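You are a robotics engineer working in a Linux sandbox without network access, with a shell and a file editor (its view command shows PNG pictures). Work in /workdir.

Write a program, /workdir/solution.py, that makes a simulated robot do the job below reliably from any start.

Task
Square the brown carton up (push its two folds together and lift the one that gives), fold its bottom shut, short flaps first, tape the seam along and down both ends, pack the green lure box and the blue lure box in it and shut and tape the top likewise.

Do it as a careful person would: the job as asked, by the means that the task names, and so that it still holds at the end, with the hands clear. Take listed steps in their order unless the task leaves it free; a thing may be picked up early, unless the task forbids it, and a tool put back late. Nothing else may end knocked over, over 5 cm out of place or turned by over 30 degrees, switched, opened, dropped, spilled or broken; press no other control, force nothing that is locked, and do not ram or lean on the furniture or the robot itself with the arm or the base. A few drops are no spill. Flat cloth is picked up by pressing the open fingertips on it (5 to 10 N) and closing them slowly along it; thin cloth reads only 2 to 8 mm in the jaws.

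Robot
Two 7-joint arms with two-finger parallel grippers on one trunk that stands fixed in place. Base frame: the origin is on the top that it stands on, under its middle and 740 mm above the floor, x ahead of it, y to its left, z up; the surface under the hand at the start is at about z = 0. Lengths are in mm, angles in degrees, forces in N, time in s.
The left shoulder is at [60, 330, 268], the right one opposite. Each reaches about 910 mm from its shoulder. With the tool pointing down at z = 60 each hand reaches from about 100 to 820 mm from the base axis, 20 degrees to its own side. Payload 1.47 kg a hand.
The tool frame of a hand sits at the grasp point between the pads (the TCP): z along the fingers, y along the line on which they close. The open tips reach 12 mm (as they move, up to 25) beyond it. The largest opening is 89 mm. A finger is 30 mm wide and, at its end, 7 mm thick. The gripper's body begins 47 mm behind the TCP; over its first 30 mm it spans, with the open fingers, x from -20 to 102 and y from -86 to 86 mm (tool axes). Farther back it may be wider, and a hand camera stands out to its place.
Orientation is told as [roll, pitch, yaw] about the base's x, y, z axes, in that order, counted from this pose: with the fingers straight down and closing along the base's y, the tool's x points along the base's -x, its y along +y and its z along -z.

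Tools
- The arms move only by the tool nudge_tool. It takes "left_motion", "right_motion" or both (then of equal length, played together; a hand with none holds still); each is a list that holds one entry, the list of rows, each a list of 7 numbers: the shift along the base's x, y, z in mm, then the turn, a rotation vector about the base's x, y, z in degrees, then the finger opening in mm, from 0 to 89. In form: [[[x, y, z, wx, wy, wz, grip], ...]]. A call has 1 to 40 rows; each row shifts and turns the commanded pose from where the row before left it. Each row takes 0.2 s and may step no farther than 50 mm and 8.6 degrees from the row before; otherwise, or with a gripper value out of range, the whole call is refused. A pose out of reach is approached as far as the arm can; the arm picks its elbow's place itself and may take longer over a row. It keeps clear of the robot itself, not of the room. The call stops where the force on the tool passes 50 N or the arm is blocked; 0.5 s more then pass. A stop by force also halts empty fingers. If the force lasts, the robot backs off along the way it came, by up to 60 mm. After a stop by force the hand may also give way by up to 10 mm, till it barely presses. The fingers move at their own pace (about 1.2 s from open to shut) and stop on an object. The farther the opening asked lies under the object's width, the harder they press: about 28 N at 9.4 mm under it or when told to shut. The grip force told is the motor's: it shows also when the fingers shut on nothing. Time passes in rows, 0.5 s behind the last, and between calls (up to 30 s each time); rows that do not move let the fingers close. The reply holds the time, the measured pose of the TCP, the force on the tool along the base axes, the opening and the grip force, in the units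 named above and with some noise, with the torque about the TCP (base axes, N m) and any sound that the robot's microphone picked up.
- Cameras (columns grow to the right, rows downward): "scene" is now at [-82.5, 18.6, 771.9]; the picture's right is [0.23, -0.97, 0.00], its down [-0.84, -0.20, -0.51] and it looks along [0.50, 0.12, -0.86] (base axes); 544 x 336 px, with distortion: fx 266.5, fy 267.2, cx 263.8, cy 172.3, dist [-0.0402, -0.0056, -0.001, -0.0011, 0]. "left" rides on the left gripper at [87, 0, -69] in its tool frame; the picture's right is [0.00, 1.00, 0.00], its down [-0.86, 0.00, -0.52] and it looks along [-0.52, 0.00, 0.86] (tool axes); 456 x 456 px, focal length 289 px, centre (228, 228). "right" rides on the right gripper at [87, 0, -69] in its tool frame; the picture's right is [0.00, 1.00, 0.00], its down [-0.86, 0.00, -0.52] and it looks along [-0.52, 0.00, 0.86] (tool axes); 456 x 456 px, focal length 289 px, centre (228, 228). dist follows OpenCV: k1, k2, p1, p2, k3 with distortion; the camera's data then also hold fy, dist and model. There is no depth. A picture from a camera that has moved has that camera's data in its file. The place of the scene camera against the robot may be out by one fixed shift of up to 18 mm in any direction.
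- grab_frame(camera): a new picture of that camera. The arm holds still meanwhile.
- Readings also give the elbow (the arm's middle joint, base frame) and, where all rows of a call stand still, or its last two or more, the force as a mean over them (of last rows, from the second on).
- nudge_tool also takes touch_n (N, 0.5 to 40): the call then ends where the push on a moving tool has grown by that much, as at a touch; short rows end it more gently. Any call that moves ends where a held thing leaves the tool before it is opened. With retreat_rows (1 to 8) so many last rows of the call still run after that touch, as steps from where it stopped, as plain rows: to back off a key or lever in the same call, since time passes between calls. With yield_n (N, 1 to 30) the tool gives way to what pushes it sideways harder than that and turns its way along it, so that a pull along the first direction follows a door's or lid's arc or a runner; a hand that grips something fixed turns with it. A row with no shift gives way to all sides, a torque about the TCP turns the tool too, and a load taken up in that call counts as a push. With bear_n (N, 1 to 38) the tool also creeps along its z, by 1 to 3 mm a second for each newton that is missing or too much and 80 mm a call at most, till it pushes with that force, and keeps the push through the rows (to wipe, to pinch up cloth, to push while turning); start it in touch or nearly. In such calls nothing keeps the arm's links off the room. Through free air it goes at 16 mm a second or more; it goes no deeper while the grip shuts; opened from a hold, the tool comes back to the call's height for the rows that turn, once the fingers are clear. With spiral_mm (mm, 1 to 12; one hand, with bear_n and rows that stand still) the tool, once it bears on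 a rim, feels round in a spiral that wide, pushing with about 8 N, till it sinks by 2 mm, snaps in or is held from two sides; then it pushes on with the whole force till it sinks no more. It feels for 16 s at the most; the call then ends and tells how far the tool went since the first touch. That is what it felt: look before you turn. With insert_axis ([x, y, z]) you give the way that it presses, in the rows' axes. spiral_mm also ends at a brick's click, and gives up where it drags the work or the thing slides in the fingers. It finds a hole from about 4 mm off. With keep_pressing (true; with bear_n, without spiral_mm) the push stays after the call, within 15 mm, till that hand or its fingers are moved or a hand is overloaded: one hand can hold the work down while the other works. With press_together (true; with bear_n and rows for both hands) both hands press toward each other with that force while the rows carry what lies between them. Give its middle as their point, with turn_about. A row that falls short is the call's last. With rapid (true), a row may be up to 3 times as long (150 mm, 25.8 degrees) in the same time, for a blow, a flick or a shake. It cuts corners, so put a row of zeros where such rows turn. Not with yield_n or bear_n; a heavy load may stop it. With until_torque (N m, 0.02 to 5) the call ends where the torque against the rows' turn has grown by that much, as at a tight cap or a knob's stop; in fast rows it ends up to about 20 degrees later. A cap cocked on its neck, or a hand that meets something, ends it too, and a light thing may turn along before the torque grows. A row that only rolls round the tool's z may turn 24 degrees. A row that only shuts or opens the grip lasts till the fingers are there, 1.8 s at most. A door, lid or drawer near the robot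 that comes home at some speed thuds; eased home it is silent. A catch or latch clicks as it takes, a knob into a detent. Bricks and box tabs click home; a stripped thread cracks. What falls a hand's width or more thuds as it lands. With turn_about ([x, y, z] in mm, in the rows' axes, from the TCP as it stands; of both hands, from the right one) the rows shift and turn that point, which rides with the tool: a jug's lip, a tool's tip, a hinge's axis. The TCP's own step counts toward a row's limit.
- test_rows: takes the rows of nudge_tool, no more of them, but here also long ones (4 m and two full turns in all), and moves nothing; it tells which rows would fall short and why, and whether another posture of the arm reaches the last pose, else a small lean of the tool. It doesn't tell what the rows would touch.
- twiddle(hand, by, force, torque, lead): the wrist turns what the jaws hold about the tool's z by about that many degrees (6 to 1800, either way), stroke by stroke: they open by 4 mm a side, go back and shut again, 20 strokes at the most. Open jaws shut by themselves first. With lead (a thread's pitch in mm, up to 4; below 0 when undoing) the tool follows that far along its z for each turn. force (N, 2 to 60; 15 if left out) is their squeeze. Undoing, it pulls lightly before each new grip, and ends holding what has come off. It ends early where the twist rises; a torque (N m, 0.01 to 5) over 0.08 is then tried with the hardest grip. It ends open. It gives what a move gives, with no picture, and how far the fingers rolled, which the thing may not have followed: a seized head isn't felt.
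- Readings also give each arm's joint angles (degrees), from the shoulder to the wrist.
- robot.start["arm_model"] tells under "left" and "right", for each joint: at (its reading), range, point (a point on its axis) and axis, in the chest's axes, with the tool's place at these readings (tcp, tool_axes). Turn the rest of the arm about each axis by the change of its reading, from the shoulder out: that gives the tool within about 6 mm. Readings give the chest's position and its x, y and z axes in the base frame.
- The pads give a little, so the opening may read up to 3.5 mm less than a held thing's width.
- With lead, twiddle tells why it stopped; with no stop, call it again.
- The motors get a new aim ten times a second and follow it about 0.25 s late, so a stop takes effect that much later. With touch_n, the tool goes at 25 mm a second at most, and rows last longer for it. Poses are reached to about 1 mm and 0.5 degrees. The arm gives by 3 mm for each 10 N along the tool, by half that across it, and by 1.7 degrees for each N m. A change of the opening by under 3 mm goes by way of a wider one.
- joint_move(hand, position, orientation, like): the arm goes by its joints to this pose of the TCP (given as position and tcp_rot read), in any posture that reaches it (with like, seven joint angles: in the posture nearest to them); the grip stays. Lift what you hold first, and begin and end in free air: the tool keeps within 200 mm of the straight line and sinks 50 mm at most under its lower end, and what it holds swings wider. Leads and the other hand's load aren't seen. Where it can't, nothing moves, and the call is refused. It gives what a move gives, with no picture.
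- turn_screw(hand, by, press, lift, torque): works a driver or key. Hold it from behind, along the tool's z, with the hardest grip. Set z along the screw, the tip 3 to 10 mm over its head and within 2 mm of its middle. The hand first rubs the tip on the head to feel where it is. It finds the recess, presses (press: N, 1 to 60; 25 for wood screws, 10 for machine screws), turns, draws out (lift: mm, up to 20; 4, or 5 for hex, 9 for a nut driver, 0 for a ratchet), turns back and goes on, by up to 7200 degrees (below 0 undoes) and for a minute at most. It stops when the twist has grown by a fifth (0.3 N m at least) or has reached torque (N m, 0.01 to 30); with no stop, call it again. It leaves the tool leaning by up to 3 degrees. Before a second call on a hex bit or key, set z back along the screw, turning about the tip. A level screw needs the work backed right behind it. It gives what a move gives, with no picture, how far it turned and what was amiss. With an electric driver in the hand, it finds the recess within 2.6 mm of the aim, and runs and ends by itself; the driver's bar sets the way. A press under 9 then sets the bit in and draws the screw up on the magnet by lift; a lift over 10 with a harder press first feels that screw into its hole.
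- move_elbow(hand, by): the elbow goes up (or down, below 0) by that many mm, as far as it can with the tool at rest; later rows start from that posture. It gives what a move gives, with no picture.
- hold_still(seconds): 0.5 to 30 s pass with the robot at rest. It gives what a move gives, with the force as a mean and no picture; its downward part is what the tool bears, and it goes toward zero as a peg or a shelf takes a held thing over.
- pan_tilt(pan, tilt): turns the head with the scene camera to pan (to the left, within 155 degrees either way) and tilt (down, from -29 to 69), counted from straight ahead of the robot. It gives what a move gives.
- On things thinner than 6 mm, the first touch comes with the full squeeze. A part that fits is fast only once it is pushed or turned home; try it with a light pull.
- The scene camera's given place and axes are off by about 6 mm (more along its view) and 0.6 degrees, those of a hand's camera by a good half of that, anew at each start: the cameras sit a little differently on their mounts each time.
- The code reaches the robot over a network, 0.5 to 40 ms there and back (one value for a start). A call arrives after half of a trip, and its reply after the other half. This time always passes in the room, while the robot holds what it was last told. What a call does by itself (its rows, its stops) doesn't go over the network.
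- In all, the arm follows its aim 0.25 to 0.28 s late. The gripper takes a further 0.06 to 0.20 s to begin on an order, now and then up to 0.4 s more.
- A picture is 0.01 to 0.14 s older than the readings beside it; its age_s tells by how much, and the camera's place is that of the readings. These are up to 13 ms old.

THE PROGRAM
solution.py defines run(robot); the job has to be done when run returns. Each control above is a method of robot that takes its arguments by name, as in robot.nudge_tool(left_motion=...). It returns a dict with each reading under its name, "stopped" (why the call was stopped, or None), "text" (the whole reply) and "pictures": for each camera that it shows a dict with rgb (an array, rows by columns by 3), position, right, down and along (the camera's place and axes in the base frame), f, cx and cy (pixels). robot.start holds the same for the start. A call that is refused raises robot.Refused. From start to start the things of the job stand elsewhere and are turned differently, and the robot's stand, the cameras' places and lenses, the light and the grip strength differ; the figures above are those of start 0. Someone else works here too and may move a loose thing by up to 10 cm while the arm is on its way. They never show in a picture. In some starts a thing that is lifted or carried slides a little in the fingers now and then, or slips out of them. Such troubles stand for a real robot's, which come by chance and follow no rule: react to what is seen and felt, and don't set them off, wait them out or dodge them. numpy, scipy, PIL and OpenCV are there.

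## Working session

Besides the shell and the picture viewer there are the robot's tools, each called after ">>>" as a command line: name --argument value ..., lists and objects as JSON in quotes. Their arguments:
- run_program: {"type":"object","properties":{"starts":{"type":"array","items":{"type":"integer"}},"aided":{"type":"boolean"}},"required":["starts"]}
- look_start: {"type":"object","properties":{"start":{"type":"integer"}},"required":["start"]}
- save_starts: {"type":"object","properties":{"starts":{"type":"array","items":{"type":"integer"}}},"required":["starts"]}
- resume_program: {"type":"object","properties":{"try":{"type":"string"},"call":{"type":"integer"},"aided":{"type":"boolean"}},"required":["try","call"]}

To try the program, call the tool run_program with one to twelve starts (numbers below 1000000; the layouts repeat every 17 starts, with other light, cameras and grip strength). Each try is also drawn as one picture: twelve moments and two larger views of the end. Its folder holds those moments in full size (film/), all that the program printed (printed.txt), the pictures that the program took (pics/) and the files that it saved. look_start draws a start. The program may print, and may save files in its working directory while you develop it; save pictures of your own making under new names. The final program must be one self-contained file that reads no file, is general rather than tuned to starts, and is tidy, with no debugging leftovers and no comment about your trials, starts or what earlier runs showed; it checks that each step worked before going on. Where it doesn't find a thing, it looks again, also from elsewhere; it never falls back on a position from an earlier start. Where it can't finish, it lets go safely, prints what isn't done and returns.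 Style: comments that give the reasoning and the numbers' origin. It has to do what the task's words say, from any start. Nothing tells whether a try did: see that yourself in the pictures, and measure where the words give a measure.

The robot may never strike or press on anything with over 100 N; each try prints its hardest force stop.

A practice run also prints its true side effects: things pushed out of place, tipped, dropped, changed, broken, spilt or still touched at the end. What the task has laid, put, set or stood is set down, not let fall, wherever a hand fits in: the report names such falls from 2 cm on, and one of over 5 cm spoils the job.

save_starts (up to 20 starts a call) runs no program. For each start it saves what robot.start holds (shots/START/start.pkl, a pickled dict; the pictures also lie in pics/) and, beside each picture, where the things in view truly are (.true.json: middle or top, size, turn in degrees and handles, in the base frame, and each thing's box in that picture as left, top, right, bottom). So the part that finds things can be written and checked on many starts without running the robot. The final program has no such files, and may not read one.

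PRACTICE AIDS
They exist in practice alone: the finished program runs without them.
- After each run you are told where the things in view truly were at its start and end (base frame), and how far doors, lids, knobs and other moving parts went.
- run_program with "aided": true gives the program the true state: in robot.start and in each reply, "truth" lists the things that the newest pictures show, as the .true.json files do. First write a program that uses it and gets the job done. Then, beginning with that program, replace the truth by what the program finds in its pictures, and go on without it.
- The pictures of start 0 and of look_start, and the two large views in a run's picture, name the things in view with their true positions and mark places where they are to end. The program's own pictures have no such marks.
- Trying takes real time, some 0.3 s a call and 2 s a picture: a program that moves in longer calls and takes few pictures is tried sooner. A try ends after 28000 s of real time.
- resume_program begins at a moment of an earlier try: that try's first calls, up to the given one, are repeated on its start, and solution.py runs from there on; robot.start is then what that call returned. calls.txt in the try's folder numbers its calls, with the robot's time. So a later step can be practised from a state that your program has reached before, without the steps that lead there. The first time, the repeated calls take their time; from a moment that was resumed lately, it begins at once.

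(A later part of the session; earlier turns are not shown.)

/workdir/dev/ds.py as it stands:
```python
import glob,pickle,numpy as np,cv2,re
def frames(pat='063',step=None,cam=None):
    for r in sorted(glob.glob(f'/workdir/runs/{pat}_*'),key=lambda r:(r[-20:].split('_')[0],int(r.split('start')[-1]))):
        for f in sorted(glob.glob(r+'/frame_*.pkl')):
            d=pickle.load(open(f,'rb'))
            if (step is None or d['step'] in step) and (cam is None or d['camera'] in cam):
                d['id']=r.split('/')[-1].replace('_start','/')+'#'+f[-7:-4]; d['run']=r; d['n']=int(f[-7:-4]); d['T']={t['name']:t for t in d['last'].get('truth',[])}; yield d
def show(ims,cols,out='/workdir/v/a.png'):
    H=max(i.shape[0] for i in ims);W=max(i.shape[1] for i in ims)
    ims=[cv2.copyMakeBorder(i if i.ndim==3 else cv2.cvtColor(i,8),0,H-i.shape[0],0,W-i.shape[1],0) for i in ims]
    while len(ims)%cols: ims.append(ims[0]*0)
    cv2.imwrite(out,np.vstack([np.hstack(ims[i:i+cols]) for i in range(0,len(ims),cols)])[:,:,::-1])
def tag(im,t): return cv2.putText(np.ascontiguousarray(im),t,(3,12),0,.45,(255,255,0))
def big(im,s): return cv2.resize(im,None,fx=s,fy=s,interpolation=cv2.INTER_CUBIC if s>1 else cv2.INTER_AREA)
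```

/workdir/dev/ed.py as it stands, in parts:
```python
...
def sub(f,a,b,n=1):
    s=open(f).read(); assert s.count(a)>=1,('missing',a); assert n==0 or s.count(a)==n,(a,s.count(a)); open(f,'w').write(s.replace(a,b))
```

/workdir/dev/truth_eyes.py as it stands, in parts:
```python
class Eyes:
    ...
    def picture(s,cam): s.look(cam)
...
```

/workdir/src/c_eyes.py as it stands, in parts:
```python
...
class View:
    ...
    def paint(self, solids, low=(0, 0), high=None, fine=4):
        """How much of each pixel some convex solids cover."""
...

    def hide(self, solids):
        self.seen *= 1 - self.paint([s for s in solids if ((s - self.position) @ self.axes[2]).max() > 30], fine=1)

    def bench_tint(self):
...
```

```bash
cd /workdir; sed -n 331,660p src/d_job.py
```

```text
        above = shifted(before, across * 20 + Z * 75)
        rig.set_grip(left=65)
        rig.travel(LEFT, [above, before, pinch] + righted + turned + [hanging])
        rig.go(LEFT, before)
        rig.go(LEFT, pinch, step=15)
        rig.set_grip(left=0)
        if not 2 < rig.width(LEFT) < 12:
            raise Trouble('the flap is not in the fingers')

        def set_down():
            if rig.holds(LEFT) and not rig.shift(LEFT, -Z * 220, step=4, touch_n=2):
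                raise Trouble('the carton found no ground')

        rig.load[LEFT], self.put_back = np.array([[0, 0, 0, 20]]), set_down
        rig.go(LEFT, *righted, *turned, hanging)
        set_down()
        rig.load[LEFT], self.put_back = NO_LOAD, None
        rig.set_grip(left=50)
        rig.shift(LEFT, vec(20, 0, 100))
        rig.things['carton'] = Carton(aim, Y, HALF_OPEN).block()
        rig.rest(LEFT)
        if not self.eyes.stands():
            raise Trouble('the carton does not stand')

    def set_square(self):
        """The carton still stands as a rhomboid: shear it past square by its end flaps till it stays."""
        beyond = 40.        # creases that are held for 20 s spring back by about so much
        for _ in range(4):
            carton = self.eyes.standing(HALF_OPEN, OPEN, skews=SKEWS)
            if abs(carton.skew) < 3.5 and carton.in_place():
                return
            self.make_room()
            self.shear(carton, 0 if abs(carton.skew) < 3.5 else -np.sign(carton.skew) * beyond)
            beyond += 2
        raise Trouble('the carton does not stay square')

    def shear(self, carton, skew):
        """Pinch both end flaps, shear the carton so far, and leave it square at the work place."""
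        rig = self.rig

        def pinch(hand, middle, across, skew):
            along = rot(Z, 90 + skew) @ across
            return level(middle + along * SIDE[hand] * (LONG + CARD) / 2, 2 * HALF_OPEN - 13), upright(across)

        def way(hand, one, other):
            (a, b), (c, d), (e, f) = zip(one, other)
            return [pinch(hand, a + (b - a) * t, unit(c + (d - c) * t), e + (f - e) * t) for t in np.linspace(0, 1, 19)]

        found, beyond, square = (carton.middle, carton.across, carton.skew), (vec(230, WORK_PLACE[1], 0), X, skew), (WORK_PLACE, X, 0)
        rig.set_grip(left=70, right=70)
        for hand in HANDS:
            rig.travel(hand, [shifted(pinch(hand, *found), Z * 80)] + [pinch(hand, *state) for state in (found, beyond, square)], mind_other=False)
        rig.move({hand: [shifted(pinch(hand, *found), Z * 35)] for hand in HANDS})
        if rig.move({hand: [pinch(hand, *found)] for hand in HANDS}, step=5, touch_n=5):
            raise Trouble('the fingers landed on a flap')
        rig.set_grip(left=0, right=0)
        if not all(2 < rig.width(hand) < 7 for hand in HANDS):
            raise Trouble('the flaps are not in the fingers')
        if skew:
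            rig.move({hand: way(hand, found, beyond) for hand in HANDS})
            rig.wait(20)
        rig.move({hand: way(hand, beyond if skew else found, square) for hand in HANDS})
        rig.set_grip(left=50, right=50)
        rig.move({hand: [shifted(rig.pose[hand], Z * 80)] for hand in HANDS})
        rig.things['carton'] = Carton(WORK_PLACE, Y, HALF_OPEN).block()
        rig.rest(RIGHT, LEFT)

    # ----- the flaps -----

    def fold_pair(self, carton, outward, lean, opening, radius, angle, back):
        """Fold two facing flaps at once, so that the pushes cancel and the light carton stays put."""
        rig = self.rig

        def at(hand, angle):
            return carton.on_flap(outward[hand], upright(outward[hand], lean), angle, radius, opening)

        rig.set_grip(left=opening, right=opening)
        for hand in (RIGHT, LEFT):
            rig.travel(hand, [shifted(at(hand, 0), outward[hand] * 20 + Z * 70), at(hand, 0), at(hand, angle)])
        rig.move({hand: [shifted(at(hand, 0), outward[hand] * 15)]
                  + [at(hand, a) for a in np.arange(0, angle + 1, 6)] for hand in HANDS})
        rig.wait(3)
        if min(np.linalg.norm(rig.force(hand)) for hand in HANDS) < 2:
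            raise Trouble('a hand has missed its flap')
        rig.move({hand: [at(hand, a) for a in np.linspace(angle, back, 8)]
                  + [shifted(at(hand, back), outward[hand] * 30 + Z * 100)] for hand in HANDS})
        rig.rest(RIGHT, LEFT)

    def fold_bottom(self):
        """Creases give back 65 degrees, and the long flaps jam on short ones that stand up by over 5."""
        carton = self.carton(HALF_OPEN, OPEN, SHORT_IN, AJAR)
        if carton.flaps != AJAR:
            self.fold_pair(carton, {LEFT: carton.along, RIGHT: -carton.along}, 12, 0, 60, 150, 65)
            carton = self.carton(HALF_OPEN, OPEN, SHORT_IN)
            if carton.flaps != SHORT_IN:
                raise Trouble('the short flaps stay up')
        self.fold_pair(carton, {LEFT: -carton.ahead, RIGHT: carton.ahead}, 14, 60, 52, 78, 35)
        if self.carton(HALF_OPEN, SHORT_IN, AJAR).flaps != AJAR:
            raise Trouble('the long flaps stay up')

    def fold_top(self):
        """The goods leave no room to fold the short flaps past flat, so they spring up again unless
        the left hand holds them down until the far long flap lies over them."""
        rig = self.rig
        carton = self.carton(HALF_SHUT, OPEN, AJAR)
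        along, ahead = carton.along, carton.ahead

        def holder(angle):      # its left finger folds the left flap; at the end its right one is on the other
            radius = np.interp(angle, (45, 90), (64, 67.5))
            tips = carton.at(-20, (LONG + CARD) / 2 - radius * sin(angle) - 44.5 + 2 * cos(angle),
                             carton.waist + SHORT_CREASE + radius * cos(angle) + 2 * sin(angle))
            return on_tips(tips, upright(ahead, -20), 89)

        def short(angle):       # between the left hand and the far flap, whose edge its knuckles must miss
            return carton.on_flap(-along, upright(-along, 30), angle, np.interp(angle, (45, 90), (62, 56)), aside=16)

        def far(angle):
            return carton.on_flap(ahead, upright(ahead, 28), angle, 64, aside=-70)

        def near(angle):
            return carton.on_flap(-ahead, upright(-ahead, 14), angle, 52, 60, aside=-70)

        rig.set_grip(left=89, right=0)
        rig.travel(LEFT, [shifted(holder(0), along * 15 + Z * 80), holder(0), holder(97)])
        rig.travel(RIGHT, [shifted(short(0), Z * 80 - along * 20), short(0), short(97)])
        rig.move({LEFT: [shifted(holder(0), along * 15)] + [holder(a) for a in np.linspace(0, 45, 9)],
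                  RIGHT: [shifted(short(0), -along * 15)] + [short(a) for a in np.linspace(0, 45, 9)]})
        rig.go(RIGHT, *[short(a) for a in np.linspace(50, 93, 9)])
        rig.go(LEFT, *[holder(a) for a in np.linspace(50, 93, 9)])
        rig.go(RIGHT, shifted(short(93), Z * 25 - along * 10), shifted(short(93), Z * 140 - along * 70), step=25)
        rig.press(LEFT, -Z, HOLD_FORCE, 3, 30)
        rig.travel(RIGHT, [shifted(far(0), ahead * 20 + Z * 70), far(0), far(50)], mind_other=False)
        rig.go(RIGHT, shifted(far(0), ahead * 15))
        if rig.go(RIGHT, *[far(a) for a in np.linspace(0, 54, 14)], touch_n=15):      # a crease alone takes 8
            raise Trouble('the far flap jams on a short one')
        rig.go(LEFT, shifted(rig.pose[LEFT], Z * 20 - ahead * 7), shifted(rig.pose[LEFT], Z * 110 - ahead * 35 + along * 40), step=15)
        rig.go(RIGHT, *[far(a) for a in np.linspace(60, 88, 6)])
        rig.press(RIGHT, -Z, HOLD_FORCE, 3, 20)
        rig.set_grip(left=60)
        rig.travel(LEFT, [shifted(near(0), Z * 70 - ahead * 25), near(0), near(78)], mind_other=False)
        rig.go(LEFT, shifted(near(0), -ahead * 20), *[near(a) for a in np.linspace(0, 78, 14)])
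        rig.wait(3)
        if np.linalg.norm(rig.force(LEFT)) < 2:
            raise Trouble('a hand has missed its flap')
        rig.move({hand: [flap(a) for a in np.linspace(78, 35, 8)] + [shifted(flap(35), outward * 20 + Z * 100)]
                  for hand, flap, outward in ((LEFT, near, -ahead), (RIGHT, far, ahead))})
        rig.rest(RIGHT, LEFT)
        if self.carton(HALF_SHUT, OPEN, AJAR).flaps != AJAR:
            raise Trouble('the long flaps stay up')

    # ----- taping -----

    def reach_gun(self, way_for, opening):
        """Hover at the first of the poses that way_for gives for the gun's place, and look again from there."""
        rig = self.rig
        place = self.eyes.gun()
        rig.set_grip(right=opening)
        rig.travel(RIGHT, way_for(*place))
        seen = self.eyes.gun(search=False)
        if np.linalg.norm(seen[0] - place[0]) > 25 or seen[1] @ place[1] < cos(12):
            raise Trouble('the tape gun is not where it was')
        return seen

    def slide_gun(self, goal):
        """Draw the gun over the bench by its knob, which the fingers can pinch from any side."""
        rig = self.rig

        def way_for(origin, forward, turn):
            stops = [(at + gun_axes(to) @ ROLL_AT, to) for at, to in ((origin, forward), goal)]
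            if forward @ goal[1] < cos(45):
                stops[1:1] = (TURNING_PLACE, forward), (TURNING_PLACE, goal[1])
            way = [on_tips(knob + Z * ROLL_TOP, upright(rot(Z, turn) @ to), 40) for knob, to in stops]
            return [shifted(way[0], Z * 70), *way, shifted(way[-1], Z * 50)]

        place = self.eyes.gun()
        turn = max(range(-150, 181, 30), key=lambda turn: min(
            rig.margin(RIGHT, way_for(*place, turn), [rig.things['carton']]), 30) - abs(turn) / 30)
        _, start, *way, _ = way_for(*self.reach_gun(lambda *place: way_for(*place, turn), 50), turn)
        rig.go(RIGHT, shifted(start, Z * 14))
        if not rig.go(RIGHT, shifted(start, -Z * 8), step=2, touch_n=3):
            raise Trouble('the fingers did not meet the tape gun')
        rig.shift(RIGHT, Z * 1.5)       # the tips reach farther as they shut
        rig.set_grip(right=0)
        if abs(rig.width(RIGHT) - 2 * KNOB_RADIUS) > 5:
            raise Trouble('the knob of the tape gun is not in the fingers')
        rig.go(RIGHT, *[(level(tcp, rig.pose[RIGHT][0][2]), axes) for tcp, axes in way], step=10)
        rig.set_grip(right=50)
        rig.shift(RIGHT, Z * 70)
        rig.rest(RIGHT)

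    def fetch_gun(self, waist):
        """See that the gun lies on its plate, to the right of the work. One that has slipped out may lie anyhow."""
        tried = None
        for _ in range(10):
            try:
                origin, forward = self.eyes.gun(search=False)
                axes = gun_axes(forward)
            except Trouble:
                self.eyes.standing(waist, SHUT, AJAR)       # it may have knocked the carton aside
                views = self.eyes.all_round()
                origin, axes = self.eyes.fallen_gun(views)
            up, others = axes[2, 2], [block for name, block in self.rig.things.items() if name != 'gun']
            if up > cos(10) and origin[1] < -440 and axes[:, 0] @ GUN_STATION[1] > cos(45):
                return
            unmoved = tried is not None and steps_between(tried, (origin, axes), 15, 15) == 1
            tried = None if unmoved else (origin, axes)
            try:
                if up > cos(10) and not unmoved:
                    self.slide_gun(GUN_STATION)
                elif abs(up) < sin(15) and not unmoved:
                    self.tip_gun(origin, axes, others)
                elif up < -cos(15) and not unmoved:
                    self.flip_gun(origin, axes, others, views)
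                else:       # it leans on something, or lies where there is no room to work on it
                    self.drag_gun(origin, axes)
            except Trouble as trouble:
                print(f'Could not fetch the tape gun: {trouble}.')
                self.let_go()
        raise Trouble('the tape gun does not come to lie as it should')

    def drag_gun(self, origin, axes):
        """The fingertips straddle the roll, which is 29 thick from its middle plane."""
        top = origin + axes @ (ROLL_AT + Z * 29) + Z * (29 * abs(axes[2, 2]) + 34 * np.hypot(*axes[2, :2]))
        self.drag(top, TURNING_PLACE, level(axes[:, 0]), np.clip(wrap(yaw_of(GUN_STATION[1]) - yaw_of(axes[:, 0])), -40, 40), 16)

    def tip_gun(self, origin, axes, others):
        """Push the gun from its edge over onto its plate, 15 under the roll's top. Once they touch, the fingertips
        rise as that spot does when it tips, or their friction would hold it down and it would only slide."""
        rig = self.rig
        push, start = -unit(level(axes[:, 2])), level(origin + axes @ (ROLL_AT + Z * 82), 2 * ROLL_RADIUS - 15)
        tools = [upright(rot(Z, turn) @ push, lean) for lean in (0, 25, -25) for turn in (180, 0, 90, -90)]
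        ways = [[on_tips(start + by, tool) for by in (Z * 110, 0, push * 30, push * 65 + Z * 14, push * 95 + Z * 14)]
                for tool in tools if tool[:, 2] @ push > -.1]
        rig.set_grip(right=0)
        if any(rig.go(RIGHT, pose, step=5, touch_n=10) for pose in ways[rig.travel_best(RIGHT, ways, others)][1:]):
            raise Trouble('there is no room to tip the tape gun over')
        rig.shift(RIGHT, Z * 130)
        rig.rest(RIGHT)

    def flip_gun(self, origin, axes, others, views):
        """Pinch the handle's end and lift it: the gun swivels between the pads till it hangs nose down.
        From there it can be laid on either side."""
        rig = self.rig

        def way_for(origin, axes, sign, lean):
            forward, roll = unit(level(axes[:, 0])), origin + axes @ ROLL_AT
            tool = upright(forward * sign, lean)
            grasp = backed_off((origin + axes @ GUN_END, tool), 10)     # mid-pad
            grasp = shifted(grasp, Z * max(on_tips(Z * 2, tool, 22)[0][2] - grasp[0][2], 0))
            # It hangs 290 long, and from the left it must pass over the carton.
            hanging = vec(min(roll[0], 370), roll[1], 340 if roll[1] < -170 else 490), upright(forward * sign)
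            return [backed_off(grasp, 90), grasp, shifted(grasp, Z * 10), hanging]

        def room(grasp):
            balls = np.vstack([OPEN_JAWS, HAND_BALLS])
            roll = origin + axes @ (ROLL_AT + Z * 29), axes, vec(ROLL_RADIUS, ROLL_RADIUS, 29) + 8
            return min((block_distance(grasp[0] + balls[:, :3] @ grasp[1].T, block) - balls[:, 3]).min() for block in [roll, *ROOM, *others])

        pinches = [(sign, lean) for lean in (0, 15, -15, 30, -30, 45, -45) for sign in (1, -1)
                   if room(way_for(origin, axes, sign, lean)[1]) > LEAST_MARGIN]
        ways = [way_for(origin, axes, *pinch) for pinch in pinches]
        rig.set_grip(right=70)
        sign, lean = pinches[rig.travel_best(RIGHT, ways, others)]
        seen = self.eyes.fallen_gun(views + [self.eyes.picture(RIGHT, NOT_GUN)])
        if np.linalg.norm(seen[0] - origin) > 30 or np.linalg.norm(turn_between(axes, seen[1])) > 30:
            raise Trouble('the tape gun is not where it was')
        before, grasp, *lift = way_for(*seen, sign, lean)
        rig.go(RIGHT, before)
        if rig.go(RIGHT, grasp, step=5, touch_n=6):
            raise Trouble('the fingers landed on something by the tape gun')
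        rig.set_grip(right=0)
        if abs(rig.width(RIGHT) - HANDLE_SIZE[1]) > 4:
            raise Trouble('the tape gun is not in the fingers')
        del rig.things['gun']
        rig.load[RIGHT] = np.array([[0, 0, 70, 25], [0, 0, 165, 70], [0, 0, 245, 45]])
        self.put_back = lambda: rig.holds(RIGHT) and self.lay_gun(-sign)
        rig.go(RIGHT, *lift, step=15, settle=4)
        self.put_back()

    def lay_gun(self, sign):
        """Lower the hanging gun onto its nose at the station, and lay its handle back. sign tells whether
        the camera is then toward its nose."""
        rig = self.rig
        place, forward = GUN_STATION
        axes = gun_axes(forward)

        def at(t, lean):
            """The nose is drawn along a little, for it would jam if it were pushed."""
            pinch = place + axes @ (ROLLER_AT + rot(Y, (1 - t) * 80) @ (GUN_END - ROLLER_AT)) + Z * 35 * (1 - t) ** 2
            return backed_off((pinch, upright(forward * sign, -lean * sign)), 10)

        # The pads' friction holds it off plumb by up to 30 degrees; swinging the hand puts that on the right side.
        way = [shifted(at(0, -22), Z * 20 - forward * 50), shifted(at(0, 40), Z * 20)]
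        way += [at(t, 40 - 30 * t ** 2) for t in np.linspace(0, 1, 13)]
        rig.travel(RIGHT, way)
        rig.go(RIGHT, *way[1:], step=12)
        self.put_back, rig.load[RIGHT] = None, NO_LOAD
        rig.set_grip(right=60)
        rig.go(RIGHT, backed_off(rig.pose[RIGHT], 90), step=25)
        self.eyes.note_gun(place, axes)
        rig.rest(RIGHT)

    def take_gun(self):
        rig = self.rig

        def way_for(origin, forward):
            grasp = origin + gun_axes(forward) @ GUN_GRASP, upright(forward, -GUN_SLANT)
            return [shifted(backed_off(grasp, 45), Z * 45), backed_off(grasp, 45), grasp, shifted(grasp, GUN_LIFT)]

        origin, forward = self.eyes.gun()
        if rig.margin(RIGHT, way_for(origin, forward)) < 12 or origin[0] > 300:
            self.slide_gun(GUN_STATION)
        place = self.reach_gun(way_for, 60)
        _, before, grasp, lifted = way_for(*place)
        rig.go(RIGHT, before)
        if rig.go(RIGHT, grasp, step=5, touch_n=6):
            raise Trouble('the fingers landed on the tape gun')
        rig.set_grip(right=0)
        if abs(rig.width(RIGHT) - HANDLE_SIZE[1]) > 4:
            raise Trouble('the tape gun is not in the fingers')
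        self.hold_gun(*self.eyes.held_gun(on_bench=True))
        del rig.things['gun']
        self.put_back = lambda: rig.holds(RIGHT) and self.return_gun(*place)
        rig.go(RIGHT, lifted, step=25, settle=4)

    def hold_gun(self, slant, grasp):
        origin, axes = self.gun_in_hand = gun_in_hand(slant, grasp)
        self.rig.load[RIGHT] = np.array([[*(origin + axes @ vec(*at)), radius] for *at, radius in GUN_BALLS])

    def check_gun(self):
```

```bash
cd /workdir; sed -n 661,922p src/d_job.py; cat src/e_run.py; cat dev/t4.py; cat dev/t2.py
```

```text
        """The gun may have turned or slid in the fingers, and tape only takes if the roller lies flat."""
        slant, grasp = self.eyes.held_gun()
        self.hold_gun(slant, grasp)
        if abs(slant - GUN_SLANT) > 8 or np.linalg.norm(grasp - GUN_GRASP) > 12:
            raise Trouble('the tape gun has slid in the fingers')

    def return_gun(self, place, forward):
        rig = self.rig
        with contextlib.suppress(Trouble):
            self.hold_gun(*self.eyes.held_gun())
        origin, axes = self.gun_in_hand
        tool = gun_axes(forward) @ axes.T
        end = place - tool @ origin, tool
        rig.travel(RIGHT, [shifted(end, GUN_LIFT), shifted(end, Z * 20), end, backed_off(end, 45)])
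        rig.go(RIGHT, shifted(end, Z * 20), step=30)
        if not rig.shift(RIGHT, -Z * 45, step=3, touch_n=5):
            raise Trouble('the tape gun found no ground')
        self.put_back, rig.load[RIGHT] = None, NO_LOAD
        rig.set_grip(right=55)
        rig.go(RIGHT, backed_off(rig.pose[RIGHT], 40), shifted(backed_off(rig.pose[RIGHT], 45), Z * 50), step=25)
        self.eyes.note_gun(place, gun_axes(forward))
        rig.rest(RIGHT)

    def tidy_gun(self):
        self.fetch_gun(HALF_SHUT)
        for _ in range(3):
            origin, forward = self.eyes.gun()
            if np.linalg.norm(origin - self.gun_home[0]) < 25 and forward @ self.gun_home[1] > cos(15):
                return
            self.slide_gun(self.gun_home)
        raise Trouble('the tape gun is not back in its place')

    def gun_at(self, carton, along, height, rise):
        """The right hand's pose for the roller's middle over the seam's line and above the top. The gun
        moves to the right, and its handle has risen so far from that way."""
        forward, axle = carton.along * cos(rise) - Z * sin(rise), np.cross(carton.along, Z)
        origin, axes = self.gun_in_hand
        tool = np.column_stack([forward, np.cross(axle, forward), axle]) @ axes.T
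        return carton.at(0, along, carton.top + height) - tool @ (origin + axes @ ROLLER_AT), tool

    def roll(self, by, count, push, stiffness, free):
        """Roll along in some stretches, and set the roller's push anew after each."""
        rig, force = self.rig, TOP_FORCE if push[2] else END_FORCE
        try:
            rig.press(RIGHT, push, force, stiffness, 35, free)
            for _ in range(3):      # tape rips off the roll as soon as it has taken
                if 'rip' not in rig.sounds:
                    rig.shift(RIGHT, push, settle=3)
            for _ in range(count):
                rig.shift(RIGHT, by / count, step=6, settle=3)
                rig.press(RIGHT, push, force, stiffness, 12, free)
        except Trouble:
            if rig.holds(RIGHT):        # part the tape while the carton is still held
                rig.go(RIGHT, shifted(rig.pose[RIGHT], -push * 30), shifted(rig.pose[RIGHT], Z * 110 - level(push) * 80), step=20)
            raise

    def bring_gun(self, carton):
        """To the start of the tack, in a posture from which the whole strip can be laid as well."""
        stations = [(-70, 90, 45), (-10, 12, 45), (-190, 80, 45), *TO_LEFT_END, (ROLLER_OUT, 15, 80), (-END, 12, 45),
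                    (-ROLLER_OUT, -TAIL, 40), (-ROLLER_OUT - 110, 110, 40)]
        self.rig.travel(RIGHT, [self.gun_at(carton, *station) for station in stations], mind_other=False)

    def tack(self, carton):
        """The left hand shuts the long flaps, and a short piece of tape takes over from it."""
        rig = self.rig

        def shutting(angle):
            """A fingertip on each long flap, 50 from its crease."""
            opening = min(SHORT - 100 * sin(angle), 89)
            return on_tips(carton.at(0, 80, carton.top + 50 * cos(angle)), upright(carton.along, 14), opening), opening

        rig.set_grip(left=89)
        rig.travel(LEFT, [shifted(shutting(0)[0], Z * 60), shutting(90)[0]])
        for angle in (30, 45, 57, 70, 85):
            pose, opening = shutting(angle)
            rig.go(LEFT, pose, grip=opening, step=8)
        rig.hold_down(LEFT, 30)
        if abs(rig.measured(LEFT)[0][2] - shutting(90)[0][0][2]) > 7:
            raise Trouble('the long flaps do not lie flat')
        self.bring_gun(carton)
        self.check_gun()
        rig.go(RIGHT, self.gun_at(carton, -10, 22, 45), step=25)
        rig.sounds.clear()
        self.roll(-carton.along * 90, 2, -Z, 1.8, self.tare(RIGHT))
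        rig.go(RIGHT, self.gun_at(carton, -110, 30, 45), self.gun_at(carton, -190, 80, 45), step=20)
        rig.shift(LEFT, Z * 60, step=20)
        if rig.sounds.count('rip') < 2:       # the roll gives one for about each 25 mm
            raise Trouble('the tape did not take')
        carton.flaps = SHUT
        rig.things['carton'] = carton.block()

    def strip(self, carton):
        """One strip up the left end, along the seam and down the right end."""
        rig = self.rig
        way, out = -carton.along, ROLLER_OUT

        def through(*stations, step):
            rig.go(RIGHT, *[self.gun_at(carton, *station) for station in stations], step=step)

        # The left hand bears on the near flap's crease, where the gun passes it.
        hold = on_tips(carton.at(-66, 20, carton.top), upright(-carton.ahead, 28), 89)
        rig.set_grip(left=89)
        rig.travel(LEFT, [shifted(hold, Z * 60), hold])
        rig.go(LEFT, shifted(hold, Z * 3), step=15)
        rig.hold_down(LEFT, 30)
        self.check_gun()
        through(*TO_LEFT_END, step=30)
        free = self.tare(RIGHT)
        rig.sounds.clear()
        self.roll(Z * (TAIL - 12), 2, way, 1.2, free)
        # Round each corner the roller is lifted off, for it would jam on the step between wall and flaps.
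        through((out + 4, -12, 92), (out + 4, 18, 80), (END - 17, 18, 55), step=12)
        began, heard = rig.sounds[-1:] == ['rip'], len(rig.sounds)
        self.roll(way * (2 * END - 30), 5, -Z, 1.9, free)
        through((13 - END, 18, 50), (-out - 4, 18, 40), (-out - 4, -13, 40), step=12)
        whole = began and 'snap' not in rig.sounds[heard:]
        rig.sounds.clear()
        self.roll(-Z * (TAIL - 13), 2, -way, 1.7, free)
        self.strip_laid = whole and rig.sounds[:1] == ['rip']
        # Drawn off the wall, the tape parts on the blade.
        through((-out - 30, -TAIL, 40), (-out - 80, 70 - TAIL, 40), (-out - 110, 110, 40), step=20)
        rig.go(LEFT, shifted(hold, Z * 30), shifted(hold, Z * 80), step=20)
        rig.rest(LEFT)
        if not self.strip_laid:
            raise Trouble('the tape did not run from end to end')

    def tape(self, waist):
        self.fetch_gun(waist)
        if not self.strip_laid:
            tacked = self.eyes.taped(self.carton(waist, AJAR)).sum() >= 5
            self.take_gun()
            carton = self.eyes.standing(waist, SHUT if tacked else AJAR)
            if tacked:
                self.bring_gun(carton)
            else:
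                self.tack(carton)
            self.strip(carton)
            self.put_back()
        whole = self.eyes.taped(self.eyes.standing(waist, SHUT)).all()
        self.strip_laid = False
        if not whole:
            raise Trouble('the seam is not taped all along')

    # ----- turning over and packing -----

    def carton(self, waist, *stages):
        """The standing carton. If it has been pushed from the work place, it is taken back there first."""
        carton = self.eyes.standing(waist, *stages)
        if not carton.in_place():
            self.make_room()
            self.carry_carton(carton)
            carton = self.eyes.standing(waist, *stages)
        return carton

    def carry_carton(self, carton, roll=0):
        """Squeeze the end walls between the fingertips and take the carton to the work place. On the
        way it may roll toward the robot, by 180 degrees or by the last 90 of them."""
        rig = self.rig
        squeeze = {LEFT: 0., RIGHT: 0.}
        # Its middle goes just high enough for its corners and the hands to clear the bench.
        heights = {0: carton.waist + vec(0, 10, 10, 10, 10), 90: (carton.waist, 100, 110, 90, HALF_SHUT + 10),
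                   180: (HALF_OPEN, 155, 155, 125, HALF_SHUT + 10)}[roll]

        def at(hand, t, gap=0.):
            # The wrists stay above and ahead of the fingertips all the way, so the hands tilt over
            # from one edge of their tips to the other.
            yaw, rolled = rot(Z, wrap(90 - yaw_of(carton.along)) * t), 180 - roll * (1 - t) if roll else 0
            inward, up = -SIDE[hand] * (yaw @ carton.along), yaw @ rot(carton.along, 20 - rolled) @ Z
            tilt = np.interp(rolled, (0, 76, 180), (45, 0, -38)) if roll else 70
            axes, edge = attitude(inward * cos(tilt) - up * sin(tilt), -up), 15 * np.sign(tilt)
            middle = level(carton.middle + (WORK_PLACE - carton.middle) * t, np.interp(t, (0, .15, .5, .8, 1), heights))
            if roll == 180:     # farther out, or the wrists would come too near the shoulders
                middle += X * 50 * sin(rolled)
            if roll == 90:      # the hands begin level, and hold it above its middle to keep off the bench
                middle += yaw @ rot(carton.along, -90 * t) @ Z * 25
            touch = middle - inward * (END + gap - squeeze[hand]) + up * edge
            return touch - axes @ vec(-edge, 0, tip_length(60)), axes

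        def keep_squeeze(t, most):
            for _ in range(10):
                missing = 14 - sum(SIDE[hand] * rig.force(hand)[1] for hand in HANDS) / 2
                if abs(missing) < 2.5:
                    return
                for hand in HANDS:
                    squeeze[hand] += np.clip(missing / 5, -2, 2)
                if squeeze[LEFT] > most:
                    break
                rig.move({hand: [at(hand, t)] for hand in HANDS}, settle=2)
            raise Trouble('the hands have no hold on the carton')

        def set_down():
            free = sum(rig.force(hand)[2] for hand in HANDS)
            room = min((middles[:, 2] - radii).min() for middles, radii in map(rig.balls, HANDS))
            for _ in range(int(room / 2)):
                rig.move({hand: [shifted(rig.pose[hand], -Z * 2)] for hand in HANDS}, settle=3)
                if sum(rig.force(hand)[2] for hand in HANDS) > free + 3:
                    break
            self.put_back = None
            rig.move({hand: [shifted(rig.pose[hand], Y * SIDE[hand] * 25), shifted(rig.pose[hand], vec(0, SIDE[hand] * 45, 130))]
                      for hand in HANDS}, step=20)

        rig.set_grip(left=60, right=60)
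        for hand in HANDS:
            rig.travel(hand, [shifted(at(hand, 0, 40), Z * 80)] + [at(hand, t) for t in np.linspace(0, 1, 13)])
        rig.move({hand: [at(hand, 0, 25), at(hand, 0, 4)] for hand in HANDS}, step=20)
        rig.move({hand: [at(hand, 0)] for hand in HANDS}, step=2, settle=2)
        self.put_back = set_down
        keep_squeeze(0, 15)
        most = squeeze[LEFT] + 7        # if it takes more, the fingertips have slid off the walls
        for leg in np.linspace(0, 1, 31)[1:].reshape(6, 5):
            rig.move({hand: [at(hand, t) for t in leg] for hand in HANDS}, step=15, settle=2)
            keep_squeeze(leg[-1], most)
        set_down()
        rig.things['carton'] = Carton(WORK_PLACE, Y, HALF_SHUT if roll else carton.waist).block()
        rig.rest(RIGHT, LEFT)

    def turn_over(self):
        """If it slides in the hands on the way, it is set down on a long wall and rolled on from there."""
        for _ in range(4):
            self.make_room()
            carton = self.eyes.standing(HALF_OPEN, SHUT)      # its outline is much the same whichever side is up
            if self.eyes.taped(carton).mean() > .5:
                roll = 180
            elif self.eyes.wall_up(carton):
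                roll, carton = 90, Carton(carton.at((HALF_SHUT - HALF_OPEN) / 2, 0, 0), carton.along, SHORT / 2 + CARD)
            else:
                return
            self.carry_carton(carton, roll if carton.in_place() else 0)
        raise Trouble('the carton has not turned over')

    def pack(self, name):
        """The knuckles are as wide as the carton, and would lift it on their way out. So the hand goes
        in turned by 30 degrees, which leaves 4 mm on each side, and one box lies on the other."""
        rig = self.rig
        for _ in range(3):
            carton = self.carton(HALF_SHUT, OPEN)
            middle, along = carton.at(0, 0, 2 * CARD + LURE_BOX[2] * (LURES.index(name) + .5)), rot(Z, 30) @ carton.along
            if name in self.over_carton and self.eyes.holds_lure(carton, name):
                break
            plan = self.plan_lure(name, [(middle - carton.along * 6 * sign, along * sign) for sign in (1, -1)], 190, (0,))
            if plan[0] < 5:
                self.set_aside(name)
                continue
            self.over_carton.add(name)
            hand = self.carry_lure(name, plan, 190, 56)
            seen = self.eyes.lure_below(hand, lure_block(middle, along))
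            rig.rest(hand)
            if seen:
                break
        else:
            raise Trouble(f'the {name} lure box is not in the carton')
        rig.things[name] = lure_block(middle, along)
        self.loose.remove(name)

    def steps(self):
        return [('look over the bench', self.survey), ('slide the carton into place and set the head camera', self.aim_camera),
                ('square the carton up', self.square_up), ('stand it bottom up', self.stand_up),
                ('set it square', self.set_square), ('fold the bottom', self.fold_bottom),
                ('tape the bottom', lambda: self.tape(HALF_OPEN)),
                ('turn the carton over', self.turn_over), ('pack the green lure box', lambda: self.pack('green')),
                ('pack the blue lure box', lambda: self.pack('blue')), ('fold the top', self.fold_top),
                ('tape the top', lambda: self.tape(HALF_SHUT)), ('put the tape gun back', self.tidy_gun)]


def run(robot):
    """Do the steps in their order. Each looks first, so one that went wrong is simply tried again."""
    job = Job(robot)
    steps = job.steps()
    for index, (name, step) in enumerate(steps):
        for _ in range(ATTEMPTS):
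            try:
                step()
                break
            except (Trouble, robot.Refused) as trouble:
                print(f'Could not {name}: {trouble}.')
                job.recover()
        else:
            print('Not done:', '; '.join(name for name, _ in steps[index:]))
            return
    print('The carton is packed and taped.')
from vt import *
exec(open('/workdir/src/d_job.py').read())
d=next(frames('090')); d['last']['right_width']=0
job=Job(R(d)); rig=job.rig; rig.things=dict(d['things']); rig.things['carton']=Carton(WORK_PLACE,Y,HALF_SHUT).block(); rig.things['green']=lure_block(vec(304,-46,24),heading(120))
m,a=vec(161,157,16),heading(31); rig.things['blue']=lure_block(m,a)
job.eyes.lure=lambda n:(m,a)
mid,al=vec(300,-35,56),heading(120)
plan=job.plan_lure('blue',[(mid-Y*6*s,al*s) for s in(1,-1)],190,(0,)); print(plan[:4])
_,hand,cam,lean,end=plan
way=job.lure_way(m,cam,end,lean,190); print(way[0][0])
def jm(self,hand,q):
    tcp,tool=[p[0] for p in self.arm[hand].forward(q[None])[:2]]; print(q)
    self.last[hand+'_joint angles']=q; self.last[hand+'_position']=tcp; self.last[hand+'_tcp_rot']=Rotation.from_matrix(tool@TOOL_DOWN.T).as_euler('xyz',degrees=True); return True
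Rig.joint_move=jm; rig.travel(hand,way); rig.last[hand+'_width']=80
tcp,A=rig.measured(hand)
pic=dict(rgb=np.full((456,456,3),128,np.uint8),position=tcp+A@vec(87,0,-69),right=A@Y,down=A@vec(-.856,0,-.518),along=A@vec(-.518,0,.856),f=289,cx=228,cy=228)
rig.call=lambda c,camera:dict(pictures={camera:pic})
v=job.eyes.picture(hand); d2=dict(pic=pic,id='x')
show([overlay(v,d2,[block_corners(rig.things['blue'])],S=2)],1)
from held import *
def lure_held(self,tool,k):
    points=np.array([[tool[0]+tool[1]@vec(x,y,4) for y in range(-18,19,2)] for x in range(66,96)])
    warmth=cv2.blur(self.sample(cv2.blur(self.light*k+self.tint[...,0],(3,3)),points),(3,1))
    s=ramp(warmth[3:]-warmth[:-3],.08,.2).mean(axis=1)
    return s.max(),s.argmax()+67.5-82.5
res=[]
for d in held_frames(sys.argv[1]):
    if not d['true']: continue
    e=eyes_for(d); e.correction,e.bench=d['cal']; v=e.picture(d['camera'],arms=False); t=time.time()
    tool=e.rig.measured(d['camera'])
    lean=np.degrees(np.arccos(-tool[1][2,2]))
    if max(d['true'][1],lean)<8 and tool[0][2]<60: res.append((d['true'][0][0],max(d['true'][1],lean),d['id'][4:],[lure_held(v,tool,k) for k in(0,.3,.6)]))
for i,r in enumerate(sorted(res)): print(f'{r[2]} {r[0]:.0f}:',*[f'{x[0]*10:.0f}' for x in r[3]],f'@{r[3][1][1]:.0f}',end='\n' if i%5==4 else ' | ')
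```

```bash
cd /workdir/dev; cat ed.py; cat b; cat h_spy.py | head -80; cat > /tmp/e1.py <<'EOF'
from ed import *
sub(C,'''    def hide(self, solids):
        self.seen *= 1 - self.paint([s for s in solids if ((s - self.position) @ self.axes[2]).max() > 30], fine=1)
''','''    def before_lens(self, solid):
        """The part of a convex solid that lies over 30 mm before the camera; the rest has no picture."""
        depth = (solid - self.position) @ self.axes[2] - 30
        front, back = depth > 0, depth <= 0
        share = depth[front, None] / (depth[front, None] - depth[back])
        cut = solid[front, None] + share[..., None] * (solid[back] - solid[front, None])
        return np.vstack([solid[front], cut.reshape(-1, 3)])

    def hide(self, solids):
        self.seen *= 1 - self.paint(filter(len, map(self.before_lens, solids)), fine=1)
''')
EOF
PYTHONPATH=. python3 /tmp/e1.py && python3 t4.py
```

```text
A,B,C,D,E_=['/workdir/src/'+f for f in('a_geom.py','b_arm.py','c_eyes.py','d_job.py','e_run.py')]
def sub(f,a,b,n=1):
    s=open(f).read(); assert s.count(a)>=1,('missing',a); assert n==0 or s.count(a)==n,(a,s.count(a)); open(f,'w').write(s.replace(a,b))
#!/bin/bash
# b first last call0 [extra files]: build solution.py (FROM=run for resumes)
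cd /workdir; f=$1; l=$2; c=$3; shift 3
( cat src/a_geom.py src/b_arm.py src/c_eyes.py src/d_job.py src/e_run.py dev/harness.py; for x in "$@"; do cat dev/$x; done; echo "FIRST,LAST,CALL0,FROM=$f,$l,$c,'$FROM'" ) > solution.py; python3 -m py_compile solution.py && echo ok

for _n in('slide_gun','flip_gun','tip_gun','lay_gun'): _spy(Job,_n)
import builtins
def print(*a): log('PRINT',*a); builtins.print(*a)
(np.float64(11.938517936296195), 'left', array([-0.9, -0.5, -0. ]), 0)
[165.7 148.9 156. ]
[124.9 -90.8 -52.2 164.3 -53.4 100.4 -36.6]
```

View /workdir/v/a.png

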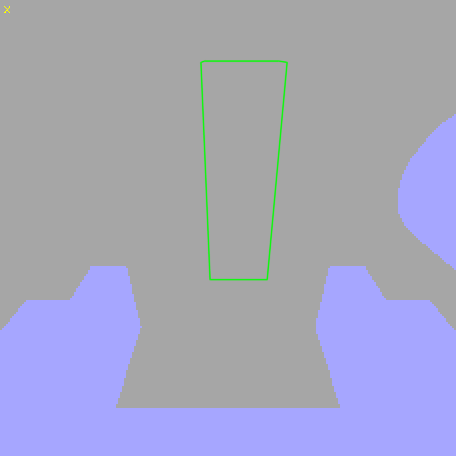

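```bash
cd /workdir/dev; ls -t | head -30; cat t3.py; cat vt.py; cat harness.py; cat held.py
```

```text
t4.py
t3.py
t2.py
held.py
h_held.py
h_once.py
t1.py
h_edge.py
e40.py
h_cycles.py
h_spy.py
e39.py
e38.py
t39.py
t38.py
t37.py
t36.py
h_flip.py
t34.py
t30.py
e37.py
t35.py
e36.py
e35.py
e34.py
e33.py
e32.py
t33.py
t32.py
e31.py
from vt import *
import re
errs=[];hov=[]
for f in sorted(glob.glob('/workdir/runs/0[89]*/log.txt')+glob.glob('/workdir/runs/07[3-7]*/log.txt')):
    L=open(f).read().split('\n'); last=None
    for a,b in zip(L,L[1:]):
        m=re.match(r' *> find_lure (\w+) \(([\d.]+) \[ *([-\d.]+) +([-\d.]+).*y([-\d.]+)',b)
        if m:
            t=re.search(m[1][:5].replace('blue','blue')+r'@\[(-?\d+),(-?\d+),(\d+)\]y(-?\d+)',a)
            if t and int(t[3])<18 and float(m[2])>.55:
                u=heading(float(t[4])); e=vec(float(m[3])-int(t[1]),float(m[4])-int(t[2]),0)
                errs.append((abs(e@u),abs(np.cross(u,e)[2]),abs(wrap(float(m[5])-float(t[4]),180)),float(m[2]),f.split('/')[-2].replace('_start','/')+a.split()[0],m[1]))
        if '> lure_below' in b and ' 16. ]' in b or '> lure_below' in b and 'None' in b: hov.append((f[:-8],int(a.split()[0][1:])))
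E=np.array([e[:4] for e in errs]); print(len(E),np.percentile(E[:,:3],[50,95,99,100],axis=0).T)
seen=set()
for e in errs:
    if (e[0]>28 or e[1]>20 or e[2]>11) and e[4].split('#')[0] not in seen: seen.add(e[4].split('#')[0]); print(np.array(e[:3]).round(),e[3:],end=' | ')
print()
out=[]
for r,n in hov[-260:]:
    d=pickle.load(open(f'{r}/frame_{n:03d}.pkl','rb')); d['run']=r
    e=eyes_for(d); e.correction,e.bench=d['cal']; v=e.picture(d['camera']); tcp=e.rig.measured(d['camera'])[0]
    ts=[t for t in d['last'].get('truth',[]) if 'lure' in t['name']]
    if not ts: continue
    t=min(ts,key=lambda t:np.linalg.norm(vec(*t['centre'])-tcp))
    s,m,a=v.lure_near(vec(*t['centre']),t['yaw']+np.arange(-14,15,2),(36,24))
    out.append((round(float(s),2),r.split('/')[-1].replace('_start','/')+f'#{n}',int(np.linalg.norm(m-t['centre']))))
print(np.percentile([o[0] for o in out],[0,5,25,50])*100,sorted(out)[:8],sorted(out,key=lambda o:-o[2])[:5])
import sys,time
from ds import *
exec(''.join(open('/workdir/src/'+f).read() for f in('a_geom.py','b_arm.py','c_eyes.py')))
np.set_printoptions(precision=1,suppress=True,linewidth=200)
class R:
    def __init__(s,d): s.start=d['last']; s.d=d
    def grab_frame(s,camera): return dict(s.d['last'],text='',pictures={s.d['camera']:s.d['pic']})
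_E={}
def eyes_for(d):
    if d['run'] not in _E: _E[d['run']]=Eyes(Rig(R(d)))
    e=_E[d['run']]; e.rig.robot.d=d; e.rig.last=dict(d['last']); return e
def view_of(d): return eyes_for(d).picture(d['camera'])
def overlay(v,d,solids=(),layer=None,S=3,box=None):
    rgb=d['pic']['rgb']
    if 'dist' in d['pic']: rgb=cv2.undistort(rgb,np.vstack([np.column_stack([np.diag(v.focal), v.centre - .5]), Z]),vec(*d['pic']['dist']))
    im=cv2.resize(rgb,tuple((v.size*S).tolist()),interpolation=cv2.INTER_CUBIC).astype(np.float32)*1.3
    if layer is not None: im=im*.45+cv2.resize(layer,tuple((v.size*S).tolist()),interpolation=0)[...,None]*vec(120,120,120)
    im[...,2]+=cv2.resize(1-v.seen,tuple((v.size*S).tolist()),interpolation=0)*90
    im=np.clip(im,0,255).astype(np.uint8)
    for s in solids: cv2.polylines(im,[cv2.convexHull(((v.project(s)*S-.5)*16).astype(np.int32))],True,(0,255,0),1,cv2.LINE_AA,4)
    if box: im=im[box[1]*S:box[3]*S,box[0]*S:box[2]*S]
    return tag(im,d['id'])
def T(d,key): return next((t for n,t in d['T'].items() if n.endswith(key)),None)
def true_flat(d):
    w=T(d,'inside')
    if w: u=heading(w['yaw']+180); return level(w['top'])+np.cross(u,Z)*37+u*110,u
def true_standing(d,waist):
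    th=90
    for k,f in (('back wall',lambda a:180-a),('left wall',lambda a:a),('right wall',lambda a:a)):
        if T(d,k): th=f(T(d,k)['now'])
    f=d['T'].get('brown carton')
    if f: u=heading(f['yaw']); u*=np.sign(u[1]); a=np.cross(u,Z); return level(f['centre'])+(a*sin(th)*(1 if waist>100 else -1)-u*cos(th))*76,yaw_of(u),90-th
    f=T(d,'inside')
    if f: u=heading(f['yaw']); u*=np.sign(u[1]); return level(f['top']),yaw_of(u),90-th
import os
def calibrated(pat):
    """eyes per run, calibrated as in step 3"""
    fn=f'/tmp/cal_{pat}.pkl'
    if os.path.exists(fn): return pickle.load(open(fn,'rb'))
    out={}; runs={}
    for d in frames(pat,step=(0,3)): runs.setdefault(d['run'],[]).append(d)
    for r,ds_ in runs.items():
        view_of(ds_[0])
        lefts=[d for d in ds_ if d['step']==3 and d['camera']=='left'][-2:]
        if len(lefts)<2: continue
        views=[view_of(d) for d in lefts]; e=eyes_for(ds_[-1]); e.calibrate(views); out[r]=e.correction,e.bench
    pickle.dump(out,open(fn,'wb')); return out
def ceyes(d,cal):
    e=eyes_for(d); e.correction,e.bench=cal[d['run']]; return e
def cview(d,cal,**k): return ceyes(d,cal).picture(d['camera'],**k)
def true_held(d,rig):
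    t=T(d,'tape gun')
    if not t or 'handles' not in t: return None
    tcp,R=rig.measured(RIGHT); c=R.T@(vec(*t['centre'])-tcp)
    h=R.T@(vec(*t['handles'][0])-tcp); a=unit((c-h)*vec(1,0,1)); b=upright(X,-40).T[:,1]; A=np.column_stack([a,b,np.cross(a,b)])
    return c-A@vec(0,0,29),A

_log=open('log.txt','w')
np.set_printoptions(precision=1,suppress=True,linewidth=220)
def log(*a):
    _log.write(' '.join(f'{v:.1f}' if isinstance(v,float) else str(v) for v in a)+'\n'); _log.flush()
_N=[0];_STEP=[0];_T={}
_call=Rig.call
def _brief():
    out=[]
    for n,t in _T.items():
        if 'brown carton ' in n and 'now' in t:
            if 'left wall' in n or 'right wall' in n or (abs(t['now'])<4 and 'flap' in n): continue
            out.append(''.join(w[0] for w in n.replace('brown carton ','').split())+f":{t['now']}")
        elif n=='brown carton' or 'lure' in n or 'gun' in n: out.append(f"{n[:5]}@{[int(v) for v in t['centre']]}y{t['yaw']:.0f}t{t.get('tilt',0):.0f}".replace(' ',''))
    return ' '.join(sorted(out))
def _logged(self,control,**k):
    n=len(self.sounds); r=_call(self,control,**k); _N[0]+=1
    if control=='grab_frame':
        import pickle
        _T.clear(); _T.update({t['name']:t for t in r.get('truth',[])})
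        pickle.dump(dict(camera=k['camera'],pic=r['pictures'][k['camera']],last={a:b for a,b in self.last.items() if a not in('pictures','text')},step=_STEP[0],things=dict(self.things),load=dict(self.load),cal=(_JOB[0].eyes.correction,_JOB[0].eyes.bench)),open(f'frame_{_N[0]:03d}.pkl','wb'))
        log(f"#{_N[0]} {self.last['time_s']:.0f}s pic",k['camera'],_brief())
    else:
        hs=[h for h in HANDS if h+'_motion' in k or k.get('hand')==h]
        log(f"#{_N[0]} {r['time_s']:.0f}s",control[:5],*[f"{h[0].upper()} {np.round(self.measured(h)[0]).astype(int)} F{self.force(h)} w{self.width(h)}"+(f" g{self.last[h+'_grip_force']:.0f}" if self.opening[h]==0 else '')+(f" q{self.posture(h).astype(int)}" if control=='joint_move' else '') for h in hs],
            {a:b for a,b in k.items() if a in('touch_n','bear_n')} or '',*self.sounds[n:],'' if not r['stopped'] else 'STOP '+r['stopped'][11:75], '')
        if 'out of reach' in r['text']: log('   !!',[l for l in r['text'].split('\n') if 'out of reach' in l],self.posture(LEFT),self.posture(RIGHT))
    return r
Rig.call=_logged
def _f(v):
    if isinstance(v,Carton): return f'{v.middle[:2]} y{yaw_of(v.along):.1f} skew{v.skew:.1f} {v.flaps}'
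    if isinstance(v,(tuple,list)): return '('+' '.join(_f(x) for x in v)+')'
    if isinstance(v,np.ndarray): return f'y{yaw_of(v):.1f}' if v.shape==(3,) and abs(np.linalg.norm(v)-1)<1e-6 else ''.join(str(int(x)) for x in v) if v.dtype==bool else str(v) if v.ndim==1 else '..'
    return f'{v:.2f}' if isinstance(v,(float,np.floating)) else str(v)
def _spy(cls,name):
    f=getattr(cls,name)
    def g(*a,**k):
        r=f(*a,**k); log('   >',name,*[x for x in a[1:2] if isinstance(x,str)],_f(r)); return r
    setattr(cls,name,g)
for _n in('find_lying','find_standing','find_lure','find_gun'): _spy(View,_n)
for _n in('fallen_gun','wall_up','taped','lure_below','holds_lure','held_gun'): _spy(Eyes,_n)
for _n in('plan_lure','parking_place','drag'): _spy(Job,_n)
_JOB=[None]; _init=Job.__init__; _steps=Job.steps
def _i(self,robot): _init(self,robot); _JOB[0]=self
Job.__init__=_i
def _wrap(i,name,f):
    def g():
        import traceback
        log('=====',i,name,'call',_N[0]); _STEP[0]=i
        try: f(); after(_JOB[0],i)
        except Trouble as t:
            log('TROUBLE',t,[f.line[:60] for f in traceback.extract_tb(t.__traceback__)[1:3]]); _JOB[0].rig.call('grab_frame',camera='scene'); raise
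    return name,g
def _s(self):
    if FIRST: prepare(self)
    return [_wrap(i,*s) for i,s in enumerate(_steps(self)) if FIRST<=i<=LAST]
Job.steps=_s
def after(job,i): pass
_run=run
def run(robot):
    import pickle,traceback
    if 'arm_model' not in robot.start or 'chest position' not in robot.start:
        d=pickle.load(open('/workdir/shots/7/start.pkl','rb'))
        for k in('arm_model','chest position'): robot.start.setdefault(k,d[k])
    _N[0]=CALL0
    try: _run(robot); log('===== end call',_N[0])
    except Exception:
        log(*[l for l in traceback.format_exc().split('\n') if '~~' not in l and '^^' not in l and 'File' not in l][-7:]); log('Traceback')
def prepare(job):
    import pickle,glob
    d=pickle.load(open([f for f in sorted(glob.glob(f'/workdir/runs/{FROM}/frame_*.pkl')) if int(f[-7:-4])<=CALL0][-1],'rb'))
    job.eyes.correction,job.eyes.bench=d['cal']; job.rig.things=d['things']; job.gun_home=GUN_STATION
    job.loose=list(LURES)[max(0,min(2,FIRST-8)):]
    for h in HANDS:
        if job.rig.last[h+'_grip_force']>10: job.rig.opening[h]=0
from vt import *
def held_frames(pat):
    for d in frames(pat,cam=['left','right']):
        h=d['camera']; L=d['last']
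        if abs(L[h+'_width']-49.5)<3 and L[h+'_grip_force']>10:
            rig=eyes_for(d).rig; tcp,Rm=rig.measured(h)
            ts=[t for n,t in d['T'].items() if 'lure' in n and np.linalg.norm(vec(*t['centre'])-tcp)<70]
            d['true']=(Rm.T@(vec(*ts[0]['centre'])-tcp),ts[0].get('tilt',0),ts[0]['name'].split()[0]) if ts else None
            yield d
if __name__=='__main__':
    ims=[]
    fs=list(held_frames('091')); print(len(fs))
    for d in fs[1::3][:32]:
        t=d['true']; ims.append(tag(big(d['pic']['rgb'],.45),d['id'][4:]+(f' {t[0][0]:.0f} {t[0][2]:.0f} t{t[1]:.0f}' if t else '')))
    show(ims,8)
```

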